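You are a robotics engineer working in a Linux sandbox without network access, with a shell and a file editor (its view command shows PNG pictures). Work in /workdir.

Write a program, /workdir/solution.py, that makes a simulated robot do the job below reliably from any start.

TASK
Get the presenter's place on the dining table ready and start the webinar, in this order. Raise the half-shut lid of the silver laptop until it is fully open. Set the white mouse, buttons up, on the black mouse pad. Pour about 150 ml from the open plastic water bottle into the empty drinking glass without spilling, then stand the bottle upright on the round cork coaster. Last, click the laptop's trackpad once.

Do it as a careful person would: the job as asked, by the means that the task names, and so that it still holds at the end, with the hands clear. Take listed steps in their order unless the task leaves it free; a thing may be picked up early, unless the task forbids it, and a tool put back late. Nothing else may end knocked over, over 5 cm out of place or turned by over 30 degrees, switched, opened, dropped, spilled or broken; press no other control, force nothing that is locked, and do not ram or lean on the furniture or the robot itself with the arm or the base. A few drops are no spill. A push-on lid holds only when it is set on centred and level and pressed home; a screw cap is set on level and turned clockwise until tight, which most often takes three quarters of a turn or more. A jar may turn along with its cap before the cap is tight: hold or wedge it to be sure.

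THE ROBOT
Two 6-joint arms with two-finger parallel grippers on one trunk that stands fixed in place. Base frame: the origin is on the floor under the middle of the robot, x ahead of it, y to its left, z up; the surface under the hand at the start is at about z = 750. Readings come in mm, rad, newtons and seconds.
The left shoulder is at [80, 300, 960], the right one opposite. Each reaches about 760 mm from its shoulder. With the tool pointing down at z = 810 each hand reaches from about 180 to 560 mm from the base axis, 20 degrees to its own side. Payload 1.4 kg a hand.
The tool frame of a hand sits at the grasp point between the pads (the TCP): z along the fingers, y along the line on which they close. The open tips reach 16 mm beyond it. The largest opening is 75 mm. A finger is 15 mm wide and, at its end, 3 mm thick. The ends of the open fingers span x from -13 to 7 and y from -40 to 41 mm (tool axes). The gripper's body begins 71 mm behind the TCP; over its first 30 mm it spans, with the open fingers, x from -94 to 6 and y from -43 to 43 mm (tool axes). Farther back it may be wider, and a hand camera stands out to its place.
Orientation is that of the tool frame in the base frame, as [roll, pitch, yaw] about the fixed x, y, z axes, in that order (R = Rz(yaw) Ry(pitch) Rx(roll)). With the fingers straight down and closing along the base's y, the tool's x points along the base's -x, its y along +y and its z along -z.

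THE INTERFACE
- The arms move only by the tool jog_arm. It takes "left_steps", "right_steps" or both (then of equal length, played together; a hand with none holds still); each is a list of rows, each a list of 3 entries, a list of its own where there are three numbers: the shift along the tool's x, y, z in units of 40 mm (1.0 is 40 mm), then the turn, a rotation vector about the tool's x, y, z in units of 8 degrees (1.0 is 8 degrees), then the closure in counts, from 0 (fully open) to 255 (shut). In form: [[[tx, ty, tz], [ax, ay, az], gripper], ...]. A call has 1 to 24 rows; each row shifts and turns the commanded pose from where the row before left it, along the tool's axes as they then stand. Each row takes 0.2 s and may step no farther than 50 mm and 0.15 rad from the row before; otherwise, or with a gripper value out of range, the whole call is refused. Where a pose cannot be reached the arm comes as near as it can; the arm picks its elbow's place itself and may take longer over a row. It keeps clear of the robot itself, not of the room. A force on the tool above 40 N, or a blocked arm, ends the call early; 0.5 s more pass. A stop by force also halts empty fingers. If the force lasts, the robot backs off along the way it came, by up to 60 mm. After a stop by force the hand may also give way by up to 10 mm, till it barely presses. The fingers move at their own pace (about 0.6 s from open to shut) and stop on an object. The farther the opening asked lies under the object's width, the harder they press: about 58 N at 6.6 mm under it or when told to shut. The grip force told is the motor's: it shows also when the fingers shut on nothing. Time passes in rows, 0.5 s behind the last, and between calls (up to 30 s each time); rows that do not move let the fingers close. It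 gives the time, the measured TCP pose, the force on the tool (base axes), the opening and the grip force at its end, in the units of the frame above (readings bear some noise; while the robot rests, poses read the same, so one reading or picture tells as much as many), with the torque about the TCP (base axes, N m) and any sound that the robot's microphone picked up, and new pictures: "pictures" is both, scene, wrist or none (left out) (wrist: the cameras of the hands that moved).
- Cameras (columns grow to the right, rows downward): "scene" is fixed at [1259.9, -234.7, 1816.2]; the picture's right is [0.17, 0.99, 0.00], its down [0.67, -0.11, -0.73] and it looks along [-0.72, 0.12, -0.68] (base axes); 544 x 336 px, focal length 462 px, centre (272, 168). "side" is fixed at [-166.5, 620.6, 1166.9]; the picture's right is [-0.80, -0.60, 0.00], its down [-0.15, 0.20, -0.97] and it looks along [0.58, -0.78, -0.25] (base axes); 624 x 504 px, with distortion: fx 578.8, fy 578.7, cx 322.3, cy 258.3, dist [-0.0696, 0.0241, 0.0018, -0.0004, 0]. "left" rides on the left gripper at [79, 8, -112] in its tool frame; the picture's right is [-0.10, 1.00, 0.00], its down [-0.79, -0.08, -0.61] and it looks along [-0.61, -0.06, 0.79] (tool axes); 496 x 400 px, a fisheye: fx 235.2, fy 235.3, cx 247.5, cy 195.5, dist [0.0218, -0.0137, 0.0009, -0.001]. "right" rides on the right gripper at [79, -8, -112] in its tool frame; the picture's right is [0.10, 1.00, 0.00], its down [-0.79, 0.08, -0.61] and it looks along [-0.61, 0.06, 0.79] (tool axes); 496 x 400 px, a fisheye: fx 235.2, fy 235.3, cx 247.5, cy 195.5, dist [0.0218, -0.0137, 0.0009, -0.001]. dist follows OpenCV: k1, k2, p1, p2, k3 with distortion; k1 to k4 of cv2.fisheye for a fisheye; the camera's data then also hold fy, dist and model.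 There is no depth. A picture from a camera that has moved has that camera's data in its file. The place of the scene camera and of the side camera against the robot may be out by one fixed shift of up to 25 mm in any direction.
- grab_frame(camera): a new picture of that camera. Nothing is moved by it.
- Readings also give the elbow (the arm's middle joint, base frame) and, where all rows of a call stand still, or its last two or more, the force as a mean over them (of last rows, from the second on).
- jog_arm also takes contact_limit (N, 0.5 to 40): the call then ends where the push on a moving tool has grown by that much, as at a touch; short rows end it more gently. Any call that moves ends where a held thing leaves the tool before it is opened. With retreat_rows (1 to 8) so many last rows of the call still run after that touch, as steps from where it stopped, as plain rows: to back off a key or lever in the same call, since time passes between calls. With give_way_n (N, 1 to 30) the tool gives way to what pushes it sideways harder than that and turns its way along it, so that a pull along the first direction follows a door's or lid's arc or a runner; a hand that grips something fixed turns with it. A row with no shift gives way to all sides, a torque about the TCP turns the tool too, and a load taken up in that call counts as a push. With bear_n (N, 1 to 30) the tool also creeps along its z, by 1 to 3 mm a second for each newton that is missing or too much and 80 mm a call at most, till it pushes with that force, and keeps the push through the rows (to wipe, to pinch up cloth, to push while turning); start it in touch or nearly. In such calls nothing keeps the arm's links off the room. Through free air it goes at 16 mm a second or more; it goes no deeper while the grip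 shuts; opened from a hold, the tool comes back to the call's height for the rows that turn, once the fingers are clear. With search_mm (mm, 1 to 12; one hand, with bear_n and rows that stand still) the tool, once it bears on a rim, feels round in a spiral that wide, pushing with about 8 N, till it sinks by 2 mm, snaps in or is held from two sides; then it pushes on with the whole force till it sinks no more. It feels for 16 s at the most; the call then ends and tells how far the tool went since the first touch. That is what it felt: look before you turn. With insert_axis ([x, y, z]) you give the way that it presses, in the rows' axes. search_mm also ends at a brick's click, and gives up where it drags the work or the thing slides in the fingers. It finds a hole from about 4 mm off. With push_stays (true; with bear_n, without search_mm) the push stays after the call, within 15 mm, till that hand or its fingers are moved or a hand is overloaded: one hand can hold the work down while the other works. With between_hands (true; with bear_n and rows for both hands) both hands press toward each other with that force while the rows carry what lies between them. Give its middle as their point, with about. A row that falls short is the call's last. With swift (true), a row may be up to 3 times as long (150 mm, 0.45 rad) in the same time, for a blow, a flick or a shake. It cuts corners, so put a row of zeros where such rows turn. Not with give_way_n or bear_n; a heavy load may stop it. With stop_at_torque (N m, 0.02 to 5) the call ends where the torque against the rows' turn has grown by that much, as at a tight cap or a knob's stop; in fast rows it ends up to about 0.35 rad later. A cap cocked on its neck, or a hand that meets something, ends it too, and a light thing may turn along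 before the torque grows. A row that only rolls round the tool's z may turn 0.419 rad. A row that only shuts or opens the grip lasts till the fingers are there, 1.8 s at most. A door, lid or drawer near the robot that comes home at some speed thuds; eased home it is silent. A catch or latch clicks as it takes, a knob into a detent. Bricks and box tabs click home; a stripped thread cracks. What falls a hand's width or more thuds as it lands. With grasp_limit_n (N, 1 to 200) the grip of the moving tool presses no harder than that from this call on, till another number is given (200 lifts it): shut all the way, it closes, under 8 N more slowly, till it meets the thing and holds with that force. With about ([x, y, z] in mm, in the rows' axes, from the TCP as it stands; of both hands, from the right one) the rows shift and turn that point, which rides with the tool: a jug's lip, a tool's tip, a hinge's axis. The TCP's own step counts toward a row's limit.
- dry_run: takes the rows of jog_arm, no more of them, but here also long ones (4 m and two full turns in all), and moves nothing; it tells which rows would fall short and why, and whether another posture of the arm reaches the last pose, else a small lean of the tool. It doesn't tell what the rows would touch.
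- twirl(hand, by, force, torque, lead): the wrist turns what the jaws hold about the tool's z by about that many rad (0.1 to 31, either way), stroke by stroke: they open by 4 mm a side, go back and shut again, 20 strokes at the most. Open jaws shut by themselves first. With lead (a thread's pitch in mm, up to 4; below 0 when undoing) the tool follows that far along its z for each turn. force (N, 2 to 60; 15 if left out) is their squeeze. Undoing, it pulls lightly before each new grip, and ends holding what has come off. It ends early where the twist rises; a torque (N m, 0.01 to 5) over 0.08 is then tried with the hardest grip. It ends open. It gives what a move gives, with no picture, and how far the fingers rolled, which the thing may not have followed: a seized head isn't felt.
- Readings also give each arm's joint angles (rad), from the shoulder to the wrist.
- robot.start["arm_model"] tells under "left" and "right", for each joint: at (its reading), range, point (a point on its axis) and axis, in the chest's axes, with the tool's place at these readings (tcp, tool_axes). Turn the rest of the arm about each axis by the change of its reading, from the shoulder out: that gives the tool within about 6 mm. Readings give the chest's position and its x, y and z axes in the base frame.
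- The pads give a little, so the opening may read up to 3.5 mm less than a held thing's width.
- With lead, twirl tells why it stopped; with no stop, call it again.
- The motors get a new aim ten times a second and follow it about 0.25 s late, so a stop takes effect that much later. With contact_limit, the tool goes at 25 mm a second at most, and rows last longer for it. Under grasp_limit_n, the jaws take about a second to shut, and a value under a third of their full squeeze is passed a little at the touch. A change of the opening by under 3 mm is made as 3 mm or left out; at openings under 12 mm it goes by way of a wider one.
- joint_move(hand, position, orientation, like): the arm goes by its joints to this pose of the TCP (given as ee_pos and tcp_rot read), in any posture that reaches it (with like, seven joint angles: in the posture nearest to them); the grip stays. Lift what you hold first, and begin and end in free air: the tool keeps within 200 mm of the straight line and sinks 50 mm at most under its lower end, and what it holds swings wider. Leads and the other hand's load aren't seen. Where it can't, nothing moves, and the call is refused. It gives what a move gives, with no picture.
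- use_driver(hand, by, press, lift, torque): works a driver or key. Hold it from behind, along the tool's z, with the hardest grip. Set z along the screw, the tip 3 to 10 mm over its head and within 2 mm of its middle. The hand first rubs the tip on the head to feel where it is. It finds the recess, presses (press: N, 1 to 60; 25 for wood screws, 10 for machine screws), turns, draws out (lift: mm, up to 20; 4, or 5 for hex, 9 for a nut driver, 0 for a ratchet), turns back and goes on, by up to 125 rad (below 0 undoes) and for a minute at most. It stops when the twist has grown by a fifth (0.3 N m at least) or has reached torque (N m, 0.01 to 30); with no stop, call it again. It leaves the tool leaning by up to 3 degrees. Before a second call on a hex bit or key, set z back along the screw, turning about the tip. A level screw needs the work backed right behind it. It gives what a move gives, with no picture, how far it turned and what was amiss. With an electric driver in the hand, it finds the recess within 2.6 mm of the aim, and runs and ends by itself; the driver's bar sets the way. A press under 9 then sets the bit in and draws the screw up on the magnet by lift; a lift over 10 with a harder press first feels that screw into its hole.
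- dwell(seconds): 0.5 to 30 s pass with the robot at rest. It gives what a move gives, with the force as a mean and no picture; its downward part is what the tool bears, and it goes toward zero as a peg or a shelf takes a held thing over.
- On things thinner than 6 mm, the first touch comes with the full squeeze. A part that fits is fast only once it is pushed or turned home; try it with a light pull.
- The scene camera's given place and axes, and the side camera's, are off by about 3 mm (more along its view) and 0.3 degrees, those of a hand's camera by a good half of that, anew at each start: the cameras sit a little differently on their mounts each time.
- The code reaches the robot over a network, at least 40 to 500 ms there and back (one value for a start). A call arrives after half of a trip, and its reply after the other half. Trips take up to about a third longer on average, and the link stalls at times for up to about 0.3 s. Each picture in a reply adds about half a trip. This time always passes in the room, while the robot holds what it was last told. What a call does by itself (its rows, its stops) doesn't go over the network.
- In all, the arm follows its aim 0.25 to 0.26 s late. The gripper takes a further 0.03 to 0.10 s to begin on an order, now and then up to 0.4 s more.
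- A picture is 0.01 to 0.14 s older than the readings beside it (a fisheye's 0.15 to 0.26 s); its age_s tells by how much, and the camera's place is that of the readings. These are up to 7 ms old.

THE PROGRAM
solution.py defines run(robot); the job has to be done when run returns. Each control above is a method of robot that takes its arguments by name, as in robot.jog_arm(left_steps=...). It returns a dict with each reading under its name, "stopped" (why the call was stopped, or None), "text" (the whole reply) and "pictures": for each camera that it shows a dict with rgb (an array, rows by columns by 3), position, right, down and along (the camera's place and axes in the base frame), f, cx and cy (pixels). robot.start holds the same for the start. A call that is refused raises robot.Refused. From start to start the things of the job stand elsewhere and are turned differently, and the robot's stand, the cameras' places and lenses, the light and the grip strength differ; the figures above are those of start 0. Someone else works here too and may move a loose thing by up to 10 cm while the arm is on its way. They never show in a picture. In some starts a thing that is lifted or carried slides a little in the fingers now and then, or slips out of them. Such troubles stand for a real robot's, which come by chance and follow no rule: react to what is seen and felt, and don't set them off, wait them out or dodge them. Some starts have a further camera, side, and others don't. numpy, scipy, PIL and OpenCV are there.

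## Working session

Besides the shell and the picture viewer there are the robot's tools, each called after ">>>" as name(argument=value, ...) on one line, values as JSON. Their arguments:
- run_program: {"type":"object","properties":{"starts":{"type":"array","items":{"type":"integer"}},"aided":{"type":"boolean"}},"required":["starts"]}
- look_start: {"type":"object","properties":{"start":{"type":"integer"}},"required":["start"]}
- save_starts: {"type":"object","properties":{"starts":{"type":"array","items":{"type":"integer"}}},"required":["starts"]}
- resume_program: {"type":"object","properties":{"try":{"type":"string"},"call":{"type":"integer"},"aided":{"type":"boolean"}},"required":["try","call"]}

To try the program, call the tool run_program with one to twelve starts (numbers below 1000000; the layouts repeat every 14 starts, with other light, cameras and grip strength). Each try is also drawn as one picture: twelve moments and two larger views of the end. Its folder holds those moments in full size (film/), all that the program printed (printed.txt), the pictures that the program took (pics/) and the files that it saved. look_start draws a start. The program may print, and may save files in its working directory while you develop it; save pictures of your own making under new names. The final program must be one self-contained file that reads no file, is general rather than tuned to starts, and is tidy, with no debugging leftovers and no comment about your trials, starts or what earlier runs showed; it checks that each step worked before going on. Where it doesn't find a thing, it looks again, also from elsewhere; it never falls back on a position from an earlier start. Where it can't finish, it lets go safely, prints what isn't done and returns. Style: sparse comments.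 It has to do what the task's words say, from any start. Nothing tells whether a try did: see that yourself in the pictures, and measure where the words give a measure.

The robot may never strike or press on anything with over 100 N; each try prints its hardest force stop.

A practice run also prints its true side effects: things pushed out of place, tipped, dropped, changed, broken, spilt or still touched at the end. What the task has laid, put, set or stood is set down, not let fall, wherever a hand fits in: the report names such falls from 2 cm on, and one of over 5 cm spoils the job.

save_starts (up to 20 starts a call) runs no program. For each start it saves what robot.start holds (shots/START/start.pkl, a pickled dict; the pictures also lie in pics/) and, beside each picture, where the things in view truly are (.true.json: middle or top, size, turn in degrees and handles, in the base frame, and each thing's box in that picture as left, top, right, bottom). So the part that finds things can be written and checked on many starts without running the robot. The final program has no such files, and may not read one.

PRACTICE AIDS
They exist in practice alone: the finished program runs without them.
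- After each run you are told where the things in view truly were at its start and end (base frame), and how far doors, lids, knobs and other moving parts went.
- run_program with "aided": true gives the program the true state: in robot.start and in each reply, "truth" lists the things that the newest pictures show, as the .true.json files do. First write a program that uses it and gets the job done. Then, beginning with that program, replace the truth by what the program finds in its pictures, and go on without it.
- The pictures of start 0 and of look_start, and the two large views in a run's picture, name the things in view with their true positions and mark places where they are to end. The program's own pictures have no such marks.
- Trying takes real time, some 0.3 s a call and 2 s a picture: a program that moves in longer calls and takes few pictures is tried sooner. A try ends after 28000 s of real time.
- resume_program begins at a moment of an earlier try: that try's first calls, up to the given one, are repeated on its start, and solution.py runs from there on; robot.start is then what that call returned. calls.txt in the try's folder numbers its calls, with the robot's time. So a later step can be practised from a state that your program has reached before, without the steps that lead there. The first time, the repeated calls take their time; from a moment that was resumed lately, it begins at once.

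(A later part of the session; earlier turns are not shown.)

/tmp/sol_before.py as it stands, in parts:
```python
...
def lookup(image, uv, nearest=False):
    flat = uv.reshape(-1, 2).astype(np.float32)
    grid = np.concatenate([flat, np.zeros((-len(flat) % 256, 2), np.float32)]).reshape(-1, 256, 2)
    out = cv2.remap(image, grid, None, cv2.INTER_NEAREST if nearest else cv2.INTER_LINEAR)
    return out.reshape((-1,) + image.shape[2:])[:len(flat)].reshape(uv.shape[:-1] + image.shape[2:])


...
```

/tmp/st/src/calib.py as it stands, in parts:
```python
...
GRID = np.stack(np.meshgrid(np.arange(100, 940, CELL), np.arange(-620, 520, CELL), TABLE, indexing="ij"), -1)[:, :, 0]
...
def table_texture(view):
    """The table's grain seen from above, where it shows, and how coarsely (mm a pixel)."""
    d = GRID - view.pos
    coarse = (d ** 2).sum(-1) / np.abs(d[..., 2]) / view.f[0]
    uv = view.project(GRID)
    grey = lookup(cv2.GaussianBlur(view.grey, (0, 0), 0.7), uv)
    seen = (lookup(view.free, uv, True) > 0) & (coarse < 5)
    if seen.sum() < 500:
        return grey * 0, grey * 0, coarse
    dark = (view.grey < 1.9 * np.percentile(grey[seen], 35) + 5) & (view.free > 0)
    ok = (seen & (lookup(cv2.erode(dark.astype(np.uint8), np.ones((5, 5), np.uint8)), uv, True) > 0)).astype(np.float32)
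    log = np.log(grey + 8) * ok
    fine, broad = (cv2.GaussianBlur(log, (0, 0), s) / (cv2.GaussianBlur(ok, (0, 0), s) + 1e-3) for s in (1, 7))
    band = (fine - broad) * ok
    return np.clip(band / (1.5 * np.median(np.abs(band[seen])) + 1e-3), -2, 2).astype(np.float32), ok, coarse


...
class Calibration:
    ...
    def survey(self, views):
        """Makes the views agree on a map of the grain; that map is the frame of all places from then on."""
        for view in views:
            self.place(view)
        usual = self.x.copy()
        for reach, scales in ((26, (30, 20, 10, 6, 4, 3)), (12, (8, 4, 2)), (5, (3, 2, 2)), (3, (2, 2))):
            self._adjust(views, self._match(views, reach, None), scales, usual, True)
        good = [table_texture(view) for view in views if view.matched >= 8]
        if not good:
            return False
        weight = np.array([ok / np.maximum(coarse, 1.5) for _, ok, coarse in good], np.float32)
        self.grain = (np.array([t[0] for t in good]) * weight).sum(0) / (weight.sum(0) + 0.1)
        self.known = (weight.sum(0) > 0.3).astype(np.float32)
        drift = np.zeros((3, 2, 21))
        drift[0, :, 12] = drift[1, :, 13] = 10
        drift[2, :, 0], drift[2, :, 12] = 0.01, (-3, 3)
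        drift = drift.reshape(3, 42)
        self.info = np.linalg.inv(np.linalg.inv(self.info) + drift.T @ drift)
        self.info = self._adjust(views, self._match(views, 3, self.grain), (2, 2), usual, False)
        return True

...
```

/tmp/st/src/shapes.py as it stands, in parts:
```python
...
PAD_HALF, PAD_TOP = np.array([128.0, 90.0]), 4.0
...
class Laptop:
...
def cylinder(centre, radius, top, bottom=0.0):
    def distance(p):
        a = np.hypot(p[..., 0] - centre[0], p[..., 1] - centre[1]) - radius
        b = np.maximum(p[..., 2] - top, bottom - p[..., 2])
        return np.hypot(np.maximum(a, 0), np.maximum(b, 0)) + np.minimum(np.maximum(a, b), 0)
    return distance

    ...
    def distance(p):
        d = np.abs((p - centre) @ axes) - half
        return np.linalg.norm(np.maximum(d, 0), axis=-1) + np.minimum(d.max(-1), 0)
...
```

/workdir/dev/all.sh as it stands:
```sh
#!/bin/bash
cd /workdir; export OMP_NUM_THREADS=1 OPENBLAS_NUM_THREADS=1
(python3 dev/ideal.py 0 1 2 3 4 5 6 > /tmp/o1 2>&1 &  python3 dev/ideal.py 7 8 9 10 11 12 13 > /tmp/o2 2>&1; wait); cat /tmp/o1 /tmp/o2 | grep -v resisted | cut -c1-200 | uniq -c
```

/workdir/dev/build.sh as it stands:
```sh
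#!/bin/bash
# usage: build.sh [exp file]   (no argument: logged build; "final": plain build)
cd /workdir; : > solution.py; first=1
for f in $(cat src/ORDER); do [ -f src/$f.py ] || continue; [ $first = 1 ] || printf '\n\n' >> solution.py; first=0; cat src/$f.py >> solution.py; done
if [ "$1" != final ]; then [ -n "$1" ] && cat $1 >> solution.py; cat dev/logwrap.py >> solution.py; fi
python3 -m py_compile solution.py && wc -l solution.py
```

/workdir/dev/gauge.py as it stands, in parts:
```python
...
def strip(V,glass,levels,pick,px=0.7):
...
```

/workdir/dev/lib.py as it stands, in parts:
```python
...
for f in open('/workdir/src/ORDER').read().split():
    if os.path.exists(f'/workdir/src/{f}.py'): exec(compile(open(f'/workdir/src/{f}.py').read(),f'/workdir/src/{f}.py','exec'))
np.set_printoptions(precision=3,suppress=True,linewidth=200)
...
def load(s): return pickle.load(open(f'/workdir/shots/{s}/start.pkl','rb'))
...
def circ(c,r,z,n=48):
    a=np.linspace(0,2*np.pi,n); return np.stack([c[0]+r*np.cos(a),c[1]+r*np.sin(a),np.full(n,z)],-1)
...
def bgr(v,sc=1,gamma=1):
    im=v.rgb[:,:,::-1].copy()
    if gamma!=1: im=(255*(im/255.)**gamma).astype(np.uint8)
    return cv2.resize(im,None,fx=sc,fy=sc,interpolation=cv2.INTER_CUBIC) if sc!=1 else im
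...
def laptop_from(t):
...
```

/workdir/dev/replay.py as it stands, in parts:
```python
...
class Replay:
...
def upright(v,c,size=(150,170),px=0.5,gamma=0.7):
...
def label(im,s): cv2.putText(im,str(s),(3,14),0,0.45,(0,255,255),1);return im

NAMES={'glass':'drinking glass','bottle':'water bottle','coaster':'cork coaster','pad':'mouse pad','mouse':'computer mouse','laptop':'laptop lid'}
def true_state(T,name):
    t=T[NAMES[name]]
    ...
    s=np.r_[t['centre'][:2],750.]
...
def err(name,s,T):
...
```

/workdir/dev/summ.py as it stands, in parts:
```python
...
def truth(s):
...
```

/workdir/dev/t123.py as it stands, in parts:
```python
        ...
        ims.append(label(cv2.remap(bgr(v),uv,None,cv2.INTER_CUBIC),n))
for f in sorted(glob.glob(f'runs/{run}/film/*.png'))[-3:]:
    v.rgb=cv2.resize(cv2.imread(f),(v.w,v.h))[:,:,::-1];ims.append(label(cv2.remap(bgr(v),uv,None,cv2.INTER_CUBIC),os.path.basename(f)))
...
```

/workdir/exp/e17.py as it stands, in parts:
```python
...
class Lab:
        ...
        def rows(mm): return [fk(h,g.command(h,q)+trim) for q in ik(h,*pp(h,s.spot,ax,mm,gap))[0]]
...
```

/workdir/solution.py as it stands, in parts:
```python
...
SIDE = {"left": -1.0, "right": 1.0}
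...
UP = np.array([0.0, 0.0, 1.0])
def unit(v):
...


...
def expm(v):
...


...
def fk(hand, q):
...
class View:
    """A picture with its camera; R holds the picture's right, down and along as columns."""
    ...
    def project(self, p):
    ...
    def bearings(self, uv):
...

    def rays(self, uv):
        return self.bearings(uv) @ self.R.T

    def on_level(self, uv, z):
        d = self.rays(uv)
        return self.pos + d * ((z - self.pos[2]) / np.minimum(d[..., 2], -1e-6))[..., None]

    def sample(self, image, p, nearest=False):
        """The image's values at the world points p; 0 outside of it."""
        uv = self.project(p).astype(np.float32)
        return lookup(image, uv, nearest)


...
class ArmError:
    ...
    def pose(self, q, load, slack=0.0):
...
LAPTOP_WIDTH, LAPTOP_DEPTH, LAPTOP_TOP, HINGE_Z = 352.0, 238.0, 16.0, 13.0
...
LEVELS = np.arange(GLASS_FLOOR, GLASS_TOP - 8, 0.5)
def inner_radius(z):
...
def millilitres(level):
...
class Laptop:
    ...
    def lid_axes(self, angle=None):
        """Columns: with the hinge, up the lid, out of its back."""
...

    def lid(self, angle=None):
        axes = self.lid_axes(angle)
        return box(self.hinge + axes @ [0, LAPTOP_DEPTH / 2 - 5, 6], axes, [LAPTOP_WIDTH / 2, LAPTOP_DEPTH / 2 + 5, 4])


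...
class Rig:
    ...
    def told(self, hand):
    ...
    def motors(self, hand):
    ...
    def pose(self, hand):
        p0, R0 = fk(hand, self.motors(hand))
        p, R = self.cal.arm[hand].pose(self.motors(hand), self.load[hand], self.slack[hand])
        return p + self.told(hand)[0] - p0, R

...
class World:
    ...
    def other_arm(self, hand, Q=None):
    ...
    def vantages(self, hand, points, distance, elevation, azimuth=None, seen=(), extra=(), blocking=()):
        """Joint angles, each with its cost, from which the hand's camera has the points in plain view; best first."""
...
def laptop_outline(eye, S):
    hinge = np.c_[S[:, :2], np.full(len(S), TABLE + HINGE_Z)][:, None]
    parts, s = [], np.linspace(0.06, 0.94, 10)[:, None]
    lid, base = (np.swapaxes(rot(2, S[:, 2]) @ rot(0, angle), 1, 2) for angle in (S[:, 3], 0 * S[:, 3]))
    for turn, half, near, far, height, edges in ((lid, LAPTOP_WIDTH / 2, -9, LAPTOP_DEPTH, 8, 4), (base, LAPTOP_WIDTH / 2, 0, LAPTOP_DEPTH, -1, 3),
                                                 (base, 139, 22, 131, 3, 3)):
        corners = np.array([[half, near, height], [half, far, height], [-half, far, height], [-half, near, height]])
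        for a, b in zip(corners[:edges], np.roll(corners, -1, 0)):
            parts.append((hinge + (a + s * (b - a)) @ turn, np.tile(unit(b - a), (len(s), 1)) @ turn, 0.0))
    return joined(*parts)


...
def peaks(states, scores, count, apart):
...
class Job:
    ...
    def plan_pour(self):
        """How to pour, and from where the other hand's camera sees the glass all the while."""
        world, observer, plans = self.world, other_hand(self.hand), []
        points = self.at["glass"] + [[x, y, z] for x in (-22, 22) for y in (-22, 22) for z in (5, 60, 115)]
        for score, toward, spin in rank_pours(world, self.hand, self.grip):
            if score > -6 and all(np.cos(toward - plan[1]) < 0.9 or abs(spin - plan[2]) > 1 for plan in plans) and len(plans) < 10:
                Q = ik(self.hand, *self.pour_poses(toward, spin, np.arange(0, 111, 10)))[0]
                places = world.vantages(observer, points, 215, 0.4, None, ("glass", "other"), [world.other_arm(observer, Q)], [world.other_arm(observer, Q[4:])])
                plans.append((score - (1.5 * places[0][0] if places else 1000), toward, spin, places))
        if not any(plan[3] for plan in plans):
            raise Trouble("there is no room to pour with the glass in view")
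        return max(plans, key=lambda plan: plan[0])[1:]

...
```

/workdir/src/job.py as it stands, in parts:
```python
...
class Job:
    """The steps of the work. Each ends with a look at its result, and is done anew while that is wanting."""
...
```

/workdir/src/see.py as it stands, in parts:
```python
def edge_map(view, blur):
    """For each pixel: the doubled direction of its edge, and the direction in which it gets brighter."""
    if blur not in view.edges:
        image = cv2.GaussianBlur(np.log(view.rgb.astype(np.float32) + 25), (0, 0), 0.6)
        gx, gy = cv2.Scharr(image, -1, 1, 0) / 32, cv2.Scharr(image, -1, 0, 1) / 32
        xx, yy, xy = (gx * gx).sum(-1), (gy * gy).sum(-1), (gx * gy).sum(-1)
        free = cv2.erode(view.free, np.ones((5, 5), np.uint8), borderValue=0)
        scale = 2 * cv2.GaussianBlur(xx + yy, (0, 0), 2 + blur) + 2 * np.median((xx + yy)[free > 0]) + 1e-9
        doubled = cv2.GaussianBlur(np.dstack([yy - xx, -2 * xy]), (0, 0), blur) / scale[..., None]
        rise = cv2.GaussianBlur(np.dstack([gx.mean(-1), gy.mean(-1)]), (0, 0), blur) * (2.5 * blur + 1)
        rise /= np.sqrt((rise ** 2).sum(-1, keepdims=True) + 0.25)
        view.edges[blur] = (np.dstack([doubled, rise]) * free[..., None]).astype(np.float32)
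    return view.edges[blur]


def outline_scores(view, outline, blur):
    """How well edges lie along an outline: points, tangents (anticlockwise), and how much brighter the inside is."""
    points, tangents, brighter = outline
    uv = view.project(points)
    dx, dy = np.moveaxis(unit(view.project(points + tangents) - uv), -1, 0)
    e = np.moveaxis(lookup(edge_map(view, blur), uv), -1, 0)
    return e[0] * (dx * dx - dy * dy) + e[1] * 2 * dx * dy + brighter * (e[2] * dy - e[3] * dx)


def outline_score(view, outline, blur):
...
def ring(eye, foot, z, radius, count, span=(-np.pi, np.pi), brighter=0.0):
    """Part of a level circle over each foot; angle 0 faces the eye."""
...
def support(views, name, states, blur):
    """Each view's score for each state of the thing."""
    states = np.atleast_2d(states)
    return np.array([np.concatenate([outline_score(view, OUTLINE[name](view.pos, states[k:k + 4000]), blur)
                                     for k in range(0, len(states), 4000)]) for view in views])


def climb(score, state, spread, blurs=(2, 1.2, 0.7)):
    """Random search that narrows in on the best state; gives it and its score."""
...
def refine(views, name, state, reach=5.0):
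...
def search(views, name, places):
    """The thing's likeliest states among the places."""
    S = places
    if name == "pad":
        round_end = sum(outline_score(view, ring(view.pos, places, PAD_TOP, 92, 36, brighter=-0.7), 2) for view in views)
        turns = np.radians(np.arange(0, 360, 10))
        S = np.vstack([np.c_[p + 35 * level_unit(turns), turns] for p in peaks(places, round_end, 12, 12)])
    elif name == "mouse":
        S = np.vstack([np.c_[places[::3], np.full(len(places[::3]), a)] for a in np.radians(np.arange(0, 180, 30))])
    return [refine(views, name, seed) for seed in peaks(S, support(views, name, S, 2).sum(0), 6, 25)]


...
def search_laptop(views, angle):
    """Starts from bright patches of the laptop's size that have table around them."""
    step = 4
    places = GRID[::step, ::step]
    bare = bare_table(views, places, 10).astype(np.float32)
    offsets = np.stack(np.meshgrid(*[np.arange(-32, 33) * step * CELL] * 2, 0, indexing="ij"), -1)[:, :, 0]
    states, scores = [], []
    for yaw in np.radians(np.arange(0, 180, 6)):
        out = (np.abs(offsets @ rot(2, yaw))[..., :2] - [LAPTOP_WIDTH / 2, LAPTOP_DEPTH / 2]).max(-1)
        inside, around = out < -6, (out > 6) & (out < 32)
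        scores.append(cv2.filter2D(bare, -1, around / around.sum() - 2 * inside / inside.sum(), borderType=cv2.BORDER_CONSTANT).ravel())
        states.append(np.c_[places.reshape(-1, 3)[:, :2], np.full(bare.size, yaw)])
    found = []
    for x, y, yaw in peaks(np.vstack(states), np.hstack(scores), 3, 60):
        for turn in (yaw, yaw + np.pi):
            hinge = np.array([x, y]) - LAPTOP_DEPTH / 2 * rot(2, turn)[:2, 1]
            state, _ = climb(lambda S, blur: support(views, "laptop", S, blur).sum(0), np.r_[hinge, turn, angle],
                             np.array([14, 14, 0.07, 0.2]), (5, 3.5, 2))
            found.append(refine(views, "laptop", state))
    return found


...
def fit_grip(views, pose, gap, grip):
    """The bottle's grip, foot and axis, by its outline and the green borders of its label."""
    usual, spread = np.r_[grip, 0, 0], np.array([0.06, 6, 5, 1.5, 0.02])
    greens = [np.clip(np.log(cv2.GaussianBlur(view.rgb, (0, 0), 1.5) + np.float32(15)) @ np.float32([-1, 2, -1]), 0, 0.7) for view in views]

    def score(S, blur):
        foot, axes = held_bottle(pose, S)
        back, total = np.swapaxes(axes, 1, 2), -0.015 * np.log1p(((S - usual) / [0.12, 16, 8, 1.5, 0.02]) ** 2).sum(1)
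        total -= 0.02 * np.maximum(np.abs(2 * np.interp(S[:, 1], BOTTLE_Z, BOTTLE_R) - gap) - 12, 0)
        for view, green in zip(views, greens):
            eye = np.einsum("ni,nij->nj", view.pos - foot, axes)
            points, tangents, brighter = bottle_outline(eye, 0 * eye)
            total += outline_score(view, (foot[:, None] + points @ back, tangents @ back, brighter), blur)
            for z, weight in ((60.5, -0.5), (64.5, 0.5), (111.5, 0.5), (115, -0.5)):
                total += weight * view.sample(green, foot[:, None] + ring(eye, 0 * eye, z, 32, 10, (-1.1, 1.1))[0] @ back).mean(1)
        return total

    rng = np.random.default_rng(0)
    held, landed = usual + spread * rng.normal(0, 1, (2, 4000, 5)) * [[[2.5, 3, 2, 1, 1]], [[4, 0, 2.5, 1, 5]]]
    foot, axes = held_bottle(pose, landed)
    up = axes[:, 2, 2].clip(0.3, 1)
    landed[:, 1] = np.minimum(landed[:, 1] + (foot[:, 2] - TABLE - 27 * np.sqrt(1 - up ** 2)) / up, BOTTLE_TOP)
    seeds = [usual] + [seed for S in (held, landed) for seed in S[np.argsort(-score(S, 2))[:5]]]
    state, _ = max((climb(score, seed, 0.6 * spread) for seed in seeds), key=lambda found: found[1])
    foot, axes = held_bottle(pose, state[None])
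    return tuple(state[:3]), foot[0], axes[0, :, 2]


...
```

View /workdir/view/a.png

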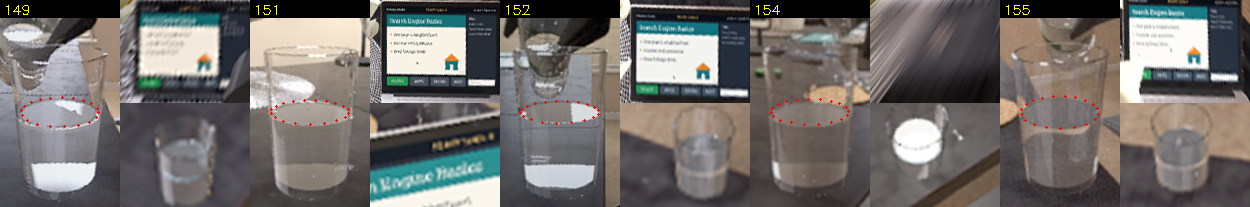

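```bash
cd /workdir; export OMP_NUM_THREADS=1 OPENBLAS_NUM_THREADS=1; mkdir -p bak/043; cp src/* bak/043/; python3 - <<'EOF'
s=open('src/shapes.py').read()
s=s.replace('''    def distance(p):
        square = (p ** 2).sum(-1)[..., None] - 2 * p @ centres.T + (centres ** 2).sum(-1)
        return (np.sqrt(np.maximum(square, 0)) - radii).min(-1)
    return distance
''','''    def distance(p):
        chunks = np.array_split(p.reshape(-1, 3), p.size * len(centres) // 300000 + 1)
        return np.concatenate([(spatial.distance.cdist(chunk, centres) - radii).min(1) for chunk in chunks]).reshape(p.shape[:-1])
    return distance
''')
open('src/shapes.py','w').write(s)
s=open('src/see.py').read()
s=s.replace('''def edge_map(view, blur):''','''EDGE_SCALE = 4096


def edge_map(view, blur):''')
s=s.replace('''view.edges[blur] = (np.dstack([doubled, rise]) * free[..., None]).astype(np.float32)''','''view.edges[blur] = np.rint(EDGE_SCALE * np.dstack([doubled, rise]) * free[..., None]).astype(np.int16)''')
s=s.replace('''e = np.moveaxis(lookup(edge_map(view, blur), uv), -1, 0)''','''e = np.moveaxis(lookup(edge_map(view, blur), uv), -1, 0) / np.float32(EDGE_SCALE)''')
s=s.replace('''states[k:k + 4000]), blur)
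                                     for k in range(0, len(states), 4000)]''','''states[k:k + 500]), blur)
                                     for k in range(0, len(states), 500)]''')
s=s.replace('''            state, _ = climb(lambda S, blur: support(views, "laptop", S, blur).sum(0), np.r_[hinge, turn, angle],
                             np.array([14, 14, 0.07, 0.2]), (5, 3.5, 2))
            found.append(refine(views, "laptop", state))
    return found
''','''            found.append(climb(lambda S, blur: support(views, "laptop", S, blur).sum(0), np.r_[hinge, turn, angle],
                               np.array([14, 14, 0.07, 0.2]), (5, 3.5, 2))[0])
    for view in views:
        view.edges.clear()
    return [refine(views, "laptop", state) for state in found]
''')
s=s.replace('''S[np.argsort(-score(S, 2))[:5]]]''','''S[np.argsort(-np.hstack([score(part, 2) for part in np.split(S, 8)]))[:5]]]''')
open('src/see.py','w').write(s)
s=open('src/calib.py').read()
s=s.replace('''coarse = (d ** 2).sum(-1) / np.abs(d[..., 2]) / view.f[0]''','''coarse = ((d ** 2).sum(-1) / np.abs(d[..., 2]) / view.f[0]).astype(np.float32)''')
open('src/calib.py','w').write(s)
EOF
diff -r bak/043 src; sed -i 's/p-b>25e6/p-b>45e6/' dev/mem.py; time timeout 550 python3 dev/mem.py 043_start149 | awk 'NR<12 || /end|max|vantages|grip/' | head -40
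```

```text
diff -r bak/043/calib.py src/calib.py
43c43
<     coarse = (d ** 2).sum(-1) / np.abs(d[..., 2]) / view.f[0]
---
>     coarse = ((d ** 2).sum(-1) / np.abs(d[..., 2]) / view.f[0]).astype(np.float32)
diff -r bak/043/see.py src/see.py
0a1,3
> EDGE_SCALE = 4096
> 
> 
12c15
<         view.edges[blur] = (np.dstack([doubled, rise]) * free[..., None]).astype(np.float32)
---
>         view.edges[blur] = np.rint(EDGE_SCALE * np.dstack([doubled, rise]) * free[..., None]).astype(np.int16)
21c24
<     e = np.moveaxis(lookup(edge_map(view, blur), uv), -1, 0)
---
>     e = np.moveaxis(lookup(edge_map(view, blur), uv), -1, 0) / np.float32(EDGE_SCALE)
117,118c120,121
<     return np.array([np.concatenate([outline_score(view, OUTLINE[name](view.pos, states[k:k + 4000]), blur)
<                                      for k in range(0, len(states), 4000)]) for view in views])
---
>     return np.array([np.concatenate([outline_score(view, OUTLINE[name](view.pos, states[k:k + 500]), blur)
>                                      for k in range(0, len(states), 500)]) for view in views])
184,187c187,191
<             state, _ = climb(lambda S, blur: support(views, "laptop", S, blur).sum(0), np.r_[hinge, turn, angle],
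<                              np.array([14, 14, 0.07, 0.2]), (5, 3.5, 2))
<             found.append(refine(views, "laptop", state))
<     return found
---
>             found.append(climb(lambda S, blur: support(views, "laptop", S, blur).sum(0), np.r_[hinge, turn, angle],
>                                np.array([14, 14, 0.07, 0.2]), (5, 3.5, 2))[0])
>     for view in views:
>         view.edges.clear()
>     return [refine(views, "laptop", state) for state in found]
223c227
<     seeds = [usual] + [seed for S in (held, landed) for seed in S[np.argsort(-score(S, 2))[:5]]]
---
>     seeds = [usual] + [seed for S in (held, landed) for seed in S[np.argsort(-np.hstack([score(part, 2) for part in np.split(S, 8)]))[:5]]]
diff -r bak/043/shapes.py src/shapes.py
64,65c64,65
<         square = (p ** 2).sum(-1)[..., None] - 2 * p @ centres.T + (centres ** 2).sum(-1)
<         return (np.sqrt(np.maximum(square, 0)) - radii).min(-1)
---
>         chunks = np.array_split(p.reshape(-1, 3), p.size * len(centres) // 300000 + 1)
>         return np.concatenate([(spatial.distance.cdist(chunk, centres) - radii).min(1) for chunk in chunks]).reshape(p.shape[:-1])
imports 87.39453125
log loaded 212.984375
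31 Calibration survey [] before 16 peak 152 after 18 rss 379
31 Watch find ['laptop'] before 19 peak 164 after 97 rss 365
31 Watch find ['pad'] before 97 peak 165 after 97 rss 365
37 Watch check ['laptop'] before 2 peak 71 after 28 rss 367
43 Watch check ['laptop'] before 2 peak 71 after 28 rss 368
49 Watch check ['laptop'] before 2 peak 71 after 28 rss 368
57 Watch check ['laptop'] before 2 peak 71 after 28 rss 368
63 Watch check ['laptop'] before 2 peak 71 after 28 rss 368
70 Watch check ['mouse', 'pad'] before 2 peak 71 after 28 rss 368
157 Job sight_grip [] before 2 peak 76 after 2 rss 369
262 Job sight_grip [] before 3 peak 76 after 3 rss 369
267 Job sight_grip [] before 2 peak 76 after 2 rss 369
max rss 423.78125
real	2m58.852s
user	2m58.524s
sys	0m0.682s
```

```bash
cd /workdir; export OMP_NUM_THREADS=1 OPENBLAS_NUM_THREADS=1; python3 - <<'EOF'
s=open('src/calib.py').read()
old=s[s.index('        good = [table_texture(view)'):s.index('        drift = np.zeros((3, 2, 21))')]
new='''        total, weight = np.zeros((2, *GRID.shape[:2]), np.float32)
        for grain, ok, coarse in (table_texture(view) for view in views if view.matched >= 8):
            total += grain * ok / np.maximum(coarse, 1.5)
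            weight += ok / np.maximum(coarse, 1.5)
        if not weight.any():
            return False
        self.grain, self.known = total / (weight + 0.1), (weight > 0.3).astype(np.float32)
'''
s=s.replace(old,new)
open('src/calib.py','w').write(s)
s=open('src/see.py').read()
s=s.replace('''        round_end = sum(outline_score(view, ring(view.pos, places, PAD_TOP, 92, 36, brighter=-0.7), 2) for view in views)
''','''        round_end = np.hstack([sum(outline_score(view, ring(view.pos, part, PAD_TOP, 92, 36, brighter=-0.7), 2) for view in views)
                               for part in np.array_split(places, len(places) // 1000 + 1)])
''')
open('src/see.py','w').write(s)
EOF
cat > dev/same.py <<'EOF'
# replays runs through the current src and prints the survey's errors and how far the replay follows the log
import resource
exec(open('/workdir/dev/replay.py').read())
for run_ in sys.argv[1:]:
    r=Replay(run_);j=Job(r);t=time.process_time();j.watch.survey();T=truth(int(run_.split('start')[1])%14)
    print(run_,j.watch.lost,{n[:3]:err(n,s,T) for n,s in j.at.items()},'cpu %.0f'%(time.process_time()-t))
    print('   was',open(f'runs/{run_}/trace.txt').readline().strip()[:150],{n[:3]:s[:2].round().tolist() for n,s in j.at.items()},flush=True)
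EOF
python3 dev/same.py 043_start151 043_start152 043_start154 > /tmp/s1 & timeout 500 python3 dev/mem.py 043_start155 | awk 'NR<7 || /end|max|vantages|grip/' | head -20; wait; cat /tmp/s1
```

```text
imports 87.484375
log loaded 237.625
31 Calibration survey [] before 16 peak 100 after 18 rss 323
31 Watch find ['laptop'] before 19 peak 164 after 97 rss 410
37 Watch check ['laptop'] before 2 peak 71 after 28 rss 334
43 Watch check ['laptop'] before 2 peak 71 after 28 rss 334
end AssertionError((82, 'grab_frame')) 82
max rss 420.56640625
043_start151 set() {'lap': [-5.1, -3.1, -0.1, -0.3], 'bot': [-4.7, -1.2], 'gla': [-2.7, -2.0], 'mou': [-3.4, -3.1, 0.6], 'coa': [-1.4, -1.3], 'pad': [0.6, -3.7, -0.8]} cpu 32
   was 30 survey set() lap [555.  -7.]; bot [ 564. -215.]; gla [ 396. -213.]; mou [285. -93.]; coa [ 417. -394.]; pad [325. 148.] [32s] {'lap': [555.0, -7.0], 'bot': [564.0, -215.0], 'gla': [396.0, -213.0], 'mou': [285.0, -93.0], 'coa': [417.0, -394.0], 'pad': [325.0, 148.0]}
043_start152 set() {'lap': [-3.8, -2.7, -0.1, -0.1], 'bot': [-3.6, -1.2], 'gla': [-1.5, -1.0], 'mou': [-2.2, -2.1, 0.1], 'coa': [-2.2, -0.8], 'pad': [-1.2, -2.0, 4.3]} cpu 33
   was 30 survey set() lap [606.  43.]; bot [ 539. -123.]; gla [ 318. -157.]; mou [349. -48.]; coa [ 559. -317.]; pad [373. 200.] [63s] {'lap': [606.0, 43.0], 'bot': [539.0, -123.0], 'gla': [318.0, -157.0], 'mou': [349.0, -48.0], 'coa': [559.0, -317.0], 'pad': [373.0, 200.0]}
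043_start154 set() {'lap': [-4.4, -5.2, -0.3, -0.6], 'bot': [-5.6, -1.2], 'gla': [-2.0, -2.0], 'mou': [-1.6, -3.7, 1.3], 'coa': [-2.4, -0.8], 'pad': [2.0, -3.3, 0.8]} cpu 31
   was 30 survey set() lap [556.  -9.]; bot [ 560. -299.]; gla [ 280. -177.]; mou [273. -59.]; coa [ 369. -410.]; pad [326. 149.] [31s] {'lap': [556.0, -9.0], 'bot': [560.0, -299.0], 'gla': [280.0, -177.0], 'mou': [273.0, -59.0], 'coa': [369.0, -410.0], 'pad': [326.0, 149.0]}
```

```bash
cd /workdir; time dev/all.sh; dev/build.sh final; python3 -m pyflakes solution.py 2>&1 | head; grep -n "#" solution.py; grep -n "open(\|pickle\|truth" solution.py; awk '{ if (length($0)>m) m=length($0) } END {print m}' solution.py
```

```text
      1 0 {} l l r0 [ 90. -30.] eye[-126.  231.  170.] cost 4 sc 21 l calls 110 checks 40 t 193 cpu 10 m1:e44,^0,c23,L212 b1:e69,^0,c25,L293 b1:e69,^4,c22,L178
      1 1 {} l r r1 [ 90. -75.] eye[-129.  196.  165.] cost 1 sc 23 l calls 112 checks 42 t 197 cpu 10 m1:e109,^0,c26,L191 b1:e256,^0,c21,L449 b1:e353,^4,c21,L155
      1 2 {} l l l0 [240.  45.] eye[ -67. -193.  162.] cost 7 sc 23 l calls 113 checks 41 t 195 cpu 14 m2:e45,^20,c20,L258 b1:e123,^0,c20,L172 b1:e123,^4,c20,L294
      1 3 {} l l r0 [ 75. -30.] eye[-155.  149.  134.] cost 3 sc 21 l calls 110 checks 38 t 195 cpu 9 m1:e42,^0,c23,L270 b1:e155,^4,c22,L292 b1:e203,^4,c22,L39
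      1 4 {} l l r0 [105. -45.] eye[ -3. 233. 149.] cost 1 sc 20 l calls 103 checks 33 t 182 cpu 9 m1:e38,^2,c19,L247 b1:e102,^3,c20,L191 b1:e88,^4,c20,L46
      1 5 {} l l r0 [105. -45.] eye[  3. 215. 136.] cost 2 sc 22 l calls 109 checks 38 t 191 cpu 8 m1:e54,^0,c26,L271 b1:e115,^0,c20,L215 b1:e115,^4,c20,L134
      1 6 {} l l r0 [ 90. -45.] eye[-116.  200.  156.] cost 7 sc 23 l calls 108 checks 36 t 198 cpu 9 m1:e40,^14,c24,L271 b1:e214,^0,c20,L152 b1:e96,^4,c20,L188
      1 7 {} l l r0 [ 90. -45.] eye[-116.  186.  150.] cost 8 sc 23 l calls 104 checks 33 t 182 cpu 10 m1:e88,^0,c27,L207 b1:e204,^0,c20,L132 b1:e117,^4,c20,L103
      1 8 {} l l r0 [ 90. -30.] eye[-85. 214. 145.] cost 3 sc 21 l calls 103 checks 32 t 185 cpu 11 m1:e41,^0,c23,L254 b1:e193,^3,c22,L179 b1:e173,^4,c22,L53
      1 9 {} l l r0 [105. -45.] eye[  1. 212. 141.] cost 2 sc 23 l calls 107 checks 37 t 188 cpu 8 m1:e70,^0,c24,L186 b1:e114,^0,c20,L184 b1:e114,^4,c20,L175
      1 10 {} l l l0 [240.  45.] eye[-134. -152.  154.] cost 6 sc 23 l calls 108 checks 38 t 187 cpu 9 m1:e48,^0,c25,L258 b1:e137,^0,c20,L199 b1:e137,^4,c20,L193
      1 11 {} l l r0 [ 90. -45.] eye[-78. 256. 149.] cost 8 sc 23 l calls 104 checks 33 t 186 cpu 9 m1:e45,^1,c22,L252 b1:e188,^2,c20,L201 b1:e188,^4,c20,L94
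      1 12 {} l l r0 [105. -45.] eye[  3. 238. 139.] cost 2 sc 22 l calls 112 checks 42 t 196 cpu 8 m1:e41,^0,c24,L262 b1:e81,^1,c19,L238 b1:e81,^4,c19,L253
      1 13 {} l l r0 [105. -45.] eye[ -5. 232. 124.] cost 4 sc 22 l calls 105 checks 35 t 186 cpu 9 m1:e39,^1,c16,L260 b1:e117,^0,c20,L214 b1:e71,^4,c20,L101
1865 solution.py
python3.13: No module named pyflakes
1285:# Edge support that tells a thing from clutter, on its whole outline and on the weaker two thirds of it,
1286:# and the least that it gets in a picture that has it in full view.
161
real	1m9.742s
user	2m13.873s
sys	0m0.415s
```

```bash
cd /workdir; python3 - <<'EOF'
import ast,re,collections
src=open('solution.py').read();t=ast.parse(src)
words=collections.Counter(re.findall(r'[A-Za-z_]\w*',src))
names=set()
for n in ast.walk(t):
    if isinstance(n,(ast.FunctionDef,ast.ClassDef)): names.add(n.name)
    if isinstance(n,ast.Name) and isinstance(n.ctx,ast.Store): names.add(n.id)
    if isinstance(n,ast.Attribute) and isinstance(n.ctx,ast.Store): names.add(n.attr)
    if isinstance(n,ast.alias): names.add(n.asname or n.name)
    if isinstance(n,ast.arg): names.add(n.arg)
print('used once:',sorted(n for n in names if words[n]<2))
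for f in ast.walk(t):
    if isinstance(f,ast.FunctionDef):
        st={n.id for n in ast.walk(f) if isinstance(n,ast.Name) and isinstance(n.ctx,ast.Store)}|{a.arg for a in f.args.args}
        ld={n.id for n in ast.walk(f) if isinstance(n,ast.Name) and isinstance(n.ctx,ast.Load)}
        u=st-ld-{'_','self'}
        if u: print(f.name,u)
print([ (i+1,len(l)) for i,l in enumerate(src.split('\n')) if len(l)>145])
EOF
grep -n "\.tool\b" solution.py; sed -n 1,14p solution.py
```

```text
used once: ['on_level']
pad_outline {'eye'}
laptop_outline {'eye'}
pose {'R0'}
[(1116, 147), (1758, 161)]
239:        p, R = view.tool = self.pose(view.q, view.load, view.slack)
"""Readies the presenter's place: opens the laptop, moves the mouse, pours water, clicks the trackpad."""
import collections
import contextlib
import itertools

import cv2
import numpy as np
from scipy import ndimage, sparse, spatial
from scipy.spatial.transform import Rotation


TABLE = 750.0
SIDE = {"left": -1.0, "right": 1.0}
R_ZERO = np.array([[0.0, 0, 1], [0, 1, 0], [-1, 0, 0]])
```

```bash
cd /workdir; export OMP_NUM_THREADS=1 OPENBLAS_NUM_THREADS=1; grep -n "rays(\|\.lid(\|\.told\b\|self\.h\b\|self\.w\b\|\.h, \|\.w\b" solution.py; python3 - <<'EOF'
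import re
def sub(f,a,b):
    s=open(f'src/{f}.py').read();assert a in s,(f,a);open(f'src/{f}.py','w').write(s.replace(a,b))
sub('cam','''    def rays(self, uv):
        return self.bearings(uv) @ self.R.T

    def on_level(self, uv, z):
        d = self.rays(uv)
        return self.pos + d * ((z - self.pos[2]) / np.minimum(d[..., 2], -1e-6))[..., None]

''','')
sub('cam','''        uv = self.project(p).astype(np.float32)
        return lookup(image, uv, nearest)''','''        return lookup(image, self.project(p), nearest)''')
sub('calib','p, R = view.tool = self.pose','p, R = self.pose')
sub('rig','''        p0, R0 = fk(hand, self.motors(hand))
        p, R = self.cal.arm[hand].pose(self.motors(hand), self.load[hand], self.slack[hand])
        return p + self.told(hand)[0] - p0, R''','''        p, R = self.cal.arm[hand].pose(self.motors(hand), self.load[hand], self.slack[hand])
        return p + self.told(hand)[0] - fk(hand, self.motors(hand))[0], R''')
sub('shapes','''    def lid(self, angle=None):
        axes = self.lid_axes(angle)''','''    def lid(self):
        axes = self.lid_axes()''')
sub('job','''                places = world.vantages(observer, points, 215, 0.4, None, ("glass", "other"), [world.other_arm(observer, Q)], [world.other_arm(observer, Q[4:])])''',
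'''                places = world.vantages(observer, points, 215, 0.4, seen=("glass", "other"),
                                        extra=[world.other_arm(observer, Q)], blocking=[world.other_arm(observer, Q[4:])])''')
sub('see','''    for turn, half, near, far, height, edges in ((lid, LAPTOP_WIDTH / 2, -9, LAPTOP_DEPTH, 8, 4), (base, LAPTOP_WIDTH / 2, 0, LAPTOP_DEPTH, -1, 3),
                                                 (base, 139, 22, 131, 3, 3)):''','''    for turn, half, near, far, height, edges in ((lid, LAPTOP_WIDTH / 2, -9, LAPTOP_DEPTH, 8, 4),
                                                 (base, LAPTOP_WIDTH / 2, 0, LAPTOP_DEPTH, -1, 3), (base, 139, 22, 131, 3, 3)):''')
EOF
dev/build.sh final; grep -n "rays(\|\.lid(" solution.py; ls runs/043_start152/pics | tail -12; cat runs/043_start152/pics/$(ls runs/043_start152/pics | grep left.json | tail -1); echo; sed -n '250,256p' runs/043_start152/calls.txt | cut -c1-200; ls runs/043_start152/film; sed -n 1,40p dev/gauge.py
```

```text
135:        self.h, self.w = self.rgb.shape[:2]
148:        self.told = self.pos, self.R
151:        self.free = np.ones((self.h, self.w), np.uint8)
192:    def rays(self, uv):
196:        d = self.rays(uv)
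240:        view.pos = p + R @ (R0.T @ (view.told[0] - p0) + self.x[15:18])
241:        view.R = R @ expm(self.x[18:]) @ R0.T @ view.told[1]
291:        view.pos, view.R = view.told[0] + view.slack[:3], expm(view.slack[3:]) @ view.told[1]
502:        self.aim = {hand: self.told(hand) for hand in SIDE}
517:        return p + self.told(hand)[0] - p0, R
587:        return ik(hand, *self.told(hand))[0] - ik(hand, *self.aim[hand])[0]
676:            found["laptop"], found["lid"] = self.laptop.base(), self.laptop.lid()
1857 solution.py
667:            found["laptop"], found["lid"] = self.laptop.base(), self.laptop.lid()
399_left.json
399_left.png
400_side.json
400_side.png
404_scene.json
404_scene.png
405_right.json
405_right.png
406_left.json
406_left.png
407_side.json
407_side.png
{"position": [600.3, 157.5, 846.4], "right": [-0.259, 0.5865, -0.7675], "down": [-0.2632, 0.7216, 0.6403], "along": [0.9293, 0.3678, -0.0325], "f": 235.2, "cx": 247.5, "cy": 195.5, "fy": 235.3, "dist": [0.0218, -0.0137, 0.0009, -0.001], "model": "fisheye", "age_s": 0.231}
250 427.8 s jog_arm
251 428.3 s grab_frame
252 430.2 s jog_arm
253 430.7 s grab_frame
254 432.6 s jog_arm
255 433.2 s grab_frame
256 435.0 s jog_arm
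00_0s.png
01_47s.png
02_89s.png
03_158s.png
04_219s.png
05_305s.png
06_368s.png
07_416s.png
08_494s.png
09_550s.png
10_597s.png
11_665s.png
exec(open('/workdir/dev/replay.py').read())
def pours(run):
    """Lists of (views, glass) for each gauge of a run; the first view is the reference."""
    f=f'/workdir/cache/pour_{run}.pkl'
    if not os.path.exists(f):
        log=pickle.load(open(f'/workdir/runs/{run}/log.pkl','rb'));N=[n for n in pickle.load(open(f'/workdir/runs/{run}/notes.pkl','rb')) if n[0]=='gauge'];out=[];last=None
        def pic(c,pos,R):
            name,p=next(iter(log[c][2]['pictures'].items()));t=[r['time_s'] for _,_,r in log[:c+1] if 'time_s' in r][-1]
            return dict(pic={k:v for k,v in p.items()},name=name,pos=pos,R=R,call=c,t=t,tilt=tr(log[c][2]).get('water bottle',{}).get('tilt'))
        for n in N:
            if last is None or not np.array_equal(n[5],last[5]) or n[1]-last[1]>8:
                c=n[1]-1
                while log[c][0]!='grab_frame': c-=1
                out.append(([pic(c,n[5],n[6])],n[4]))
            out[-1][0].append(pic(n[1],n[2],n[3]));last=n
        pickle.dump(out,open(f,'wb'))
    out=[]
    for D,glass in pickle.load(open(f,'rb')):
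        V=[]
        for d in D:
            v=View(d['pic'],d['name'],np.zeros(6));v.pos,v.R,v.call,v.t,v.tilt=d['pos'],d['R'],d['call'],d['t'],d['tilt'];V.append(v)
        out.append((V,glass))
    return out
def strip(V,glass,levels,pick,px=0.7):
    ims=[]
    for k in pick:
        v=V[k];im=upright(v,glass+[0,0,68],(96,165),px)
        c=glass+[0,0,68];d=unit(c-v.pos);r=unit(np.cross(d,UP));u=np.cross(r,d)
        if k:
            P=circ(glass,inner_radius(levels[k-1]),750+levels[k-1],20)-v.pos;P=P*(np.linalg.norm(c-v.pos)/(P@d))[:,None]
            for x,y in zip((P@r+48)/px,(82.5-P@u)/px): cv2.circle(im,(int(x),int(y)),1,(0,0,255),-1)
        ims.append(label(im,f'{v.call} {levels[k-1] if k else ""}'))
    return ims
if __name__=='__main__':
    ims=[]
    for run in sys.argv[1:]:
        for V,glass in pours(run):
            g=Gauge(V[0],glass,GLASS_FLOOR);L=[];W=[]
            for v in V[1:]: L.append(g.update(v));W.append(g.wet)
            k=W.index(True) if True in W else 0
```

```bash
cd /workdir; export OMP_NUM_THREADS=1 OPENBLAS_NUM_THREADS=1; cat > dev/vf.py <<'EOF'
# from saved pictures alone: the glass at the end of the pour (red ring 150 ml, yellow ticks 120 and 180 ml) and the last look at the screen
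exec(open('/workdir/dev/replay.py').read())
def view(f):
    d=json.load(open(f[:-3]+'json'));d['rgb']=cv2.imread(f)[:,:,::-1].copy();n=f.split('_')[-1][:-4];return View(d,n if n in SIDE else None)
lev=lambda ml:np.interp(ml,millilitres(LEVELS),LEVELS);rows=[]
for run in sorted(p for a in sys.argv[1:] for p in glob.glob('runs/'+a) if os.path.exists(p+'/film.png')):
    F=sorted(glob.glob(run+'/pics/*.png'));T=truth(int(run.split('start')[1])%14)
    G=[list(g) for k,g in itertools.groupby(F,lambda f:f.split('_')[-1])];G=[g for g in G if len(g)>9];tiles=[]
    if G:
        g=G[-1];V=[view(f) for f in (g[2],g[3],g[-1])];c=true_state(T,'glass')
        S=c+np.stack(np.meshgrid(np.arange(-110,111,4),np.arange(-110,111,4),np.arange(-28,29,4)),-1).reshape(-1,3)
        S=S[np.linalg.norm(S-V[0].pos,axis=1)>130]
        best=max((climb(lambda S,b:support(V,'glass',S,b).sum(0),s,np.array([4.,4,4])) for s in peaks(S,support(V[:1],'glass',S,2).sum(0),5,12)),key=lambda x:x[1])[0]
        P0,R0=V[0].pos,V[0].R
        def put(x):
            E=expm(x[3:]*[1,1,0])
            for v in V: v.pos,v.R=best+x[:3]+E@(P0-best),E@R0
        def sc(X,b):
            o=[]
            for x in X: put(x);o.append(support(V,'glass',best,b).sum())
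            return np.array(o)
        put(climb(sc,np.zeros(6),np.array([2,2,2,.03,.03,0]),(1.2,0.7))[0])
        for v in (view(g[-2]),V[-1]):
            v.pos,v.R=V[0].pos,V[0].R;im=strip_im=upright(v,best+[0,0,60],(96,140),0.6);cc=best+[0,0,60];d=unit(cc-v.pos);r=unit(np.cross(d,UP));u=np.cross(r,d)
            for ml,col,n in((150,(0,0,255),17),(120,(0,255,255),0),(180,(0,255,255),0)):
                P=circ(best,inner_radius(lev(ml)),best[2]+lev(ml),n) if n else best+lev(ml)*UP-inner_radius(lev(ml))*unit(d*[1,1,0])[None]
                P=P-v.pos;P=P*(np.linalg.norm(cc-v.pos)/(P@d))[:,None]
                for x,y in zip((P@r+48)/.6,(70-P@u)/.6): cv2.circle(im,(int(x),int(y)),1,col,-1)
            tiles.append(im)
    else: tiles=[np.zeros((234,160,3),np.uint8)]*2
    v=view(run+'/pics/000_scene.png');v.rgb=cv2.resize(cv2.imread(sorted(glob.glob(run+'/film/*.png'))[-1]),(v.w,v.h))[:,:,::-1]
    L=laptop_from(T['laptop lid']);a,b=np.meshgrid(np.linspace(-1,1,160)*185,np.linspace(250,0,117));ax=L.lid_axes(np.radians(107));P=L.hinge-a[...,None]*ax[:,0]+b[...,None]*ax[:,1]
    last=view([f for f in F if 'scene' in f][-1])
    tiles.append(np.vstack([label(cv2.remap(bgr(w),w.project(P).astype(np.float32),None,cv2.INTER_CUBIC),'') for w in(last,v)]))
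    rows.append(label(np.hstack(tiles),run.split('start')[1]))
while len(rows)%3: rows.append(0*rows[0])
cv2.imwrite('view/a.png',np.vstack([np.hstack(rows[k:k+3]) for k in range(0,len(rows),3)]))
EOF
time python3 dev/vf.py '043_*'; mkdir -p bak/044; cp src/* solution.py bak/044/
```

```text
real	0m8.738s
user	0m8.479s
sys	0m0.206s
```

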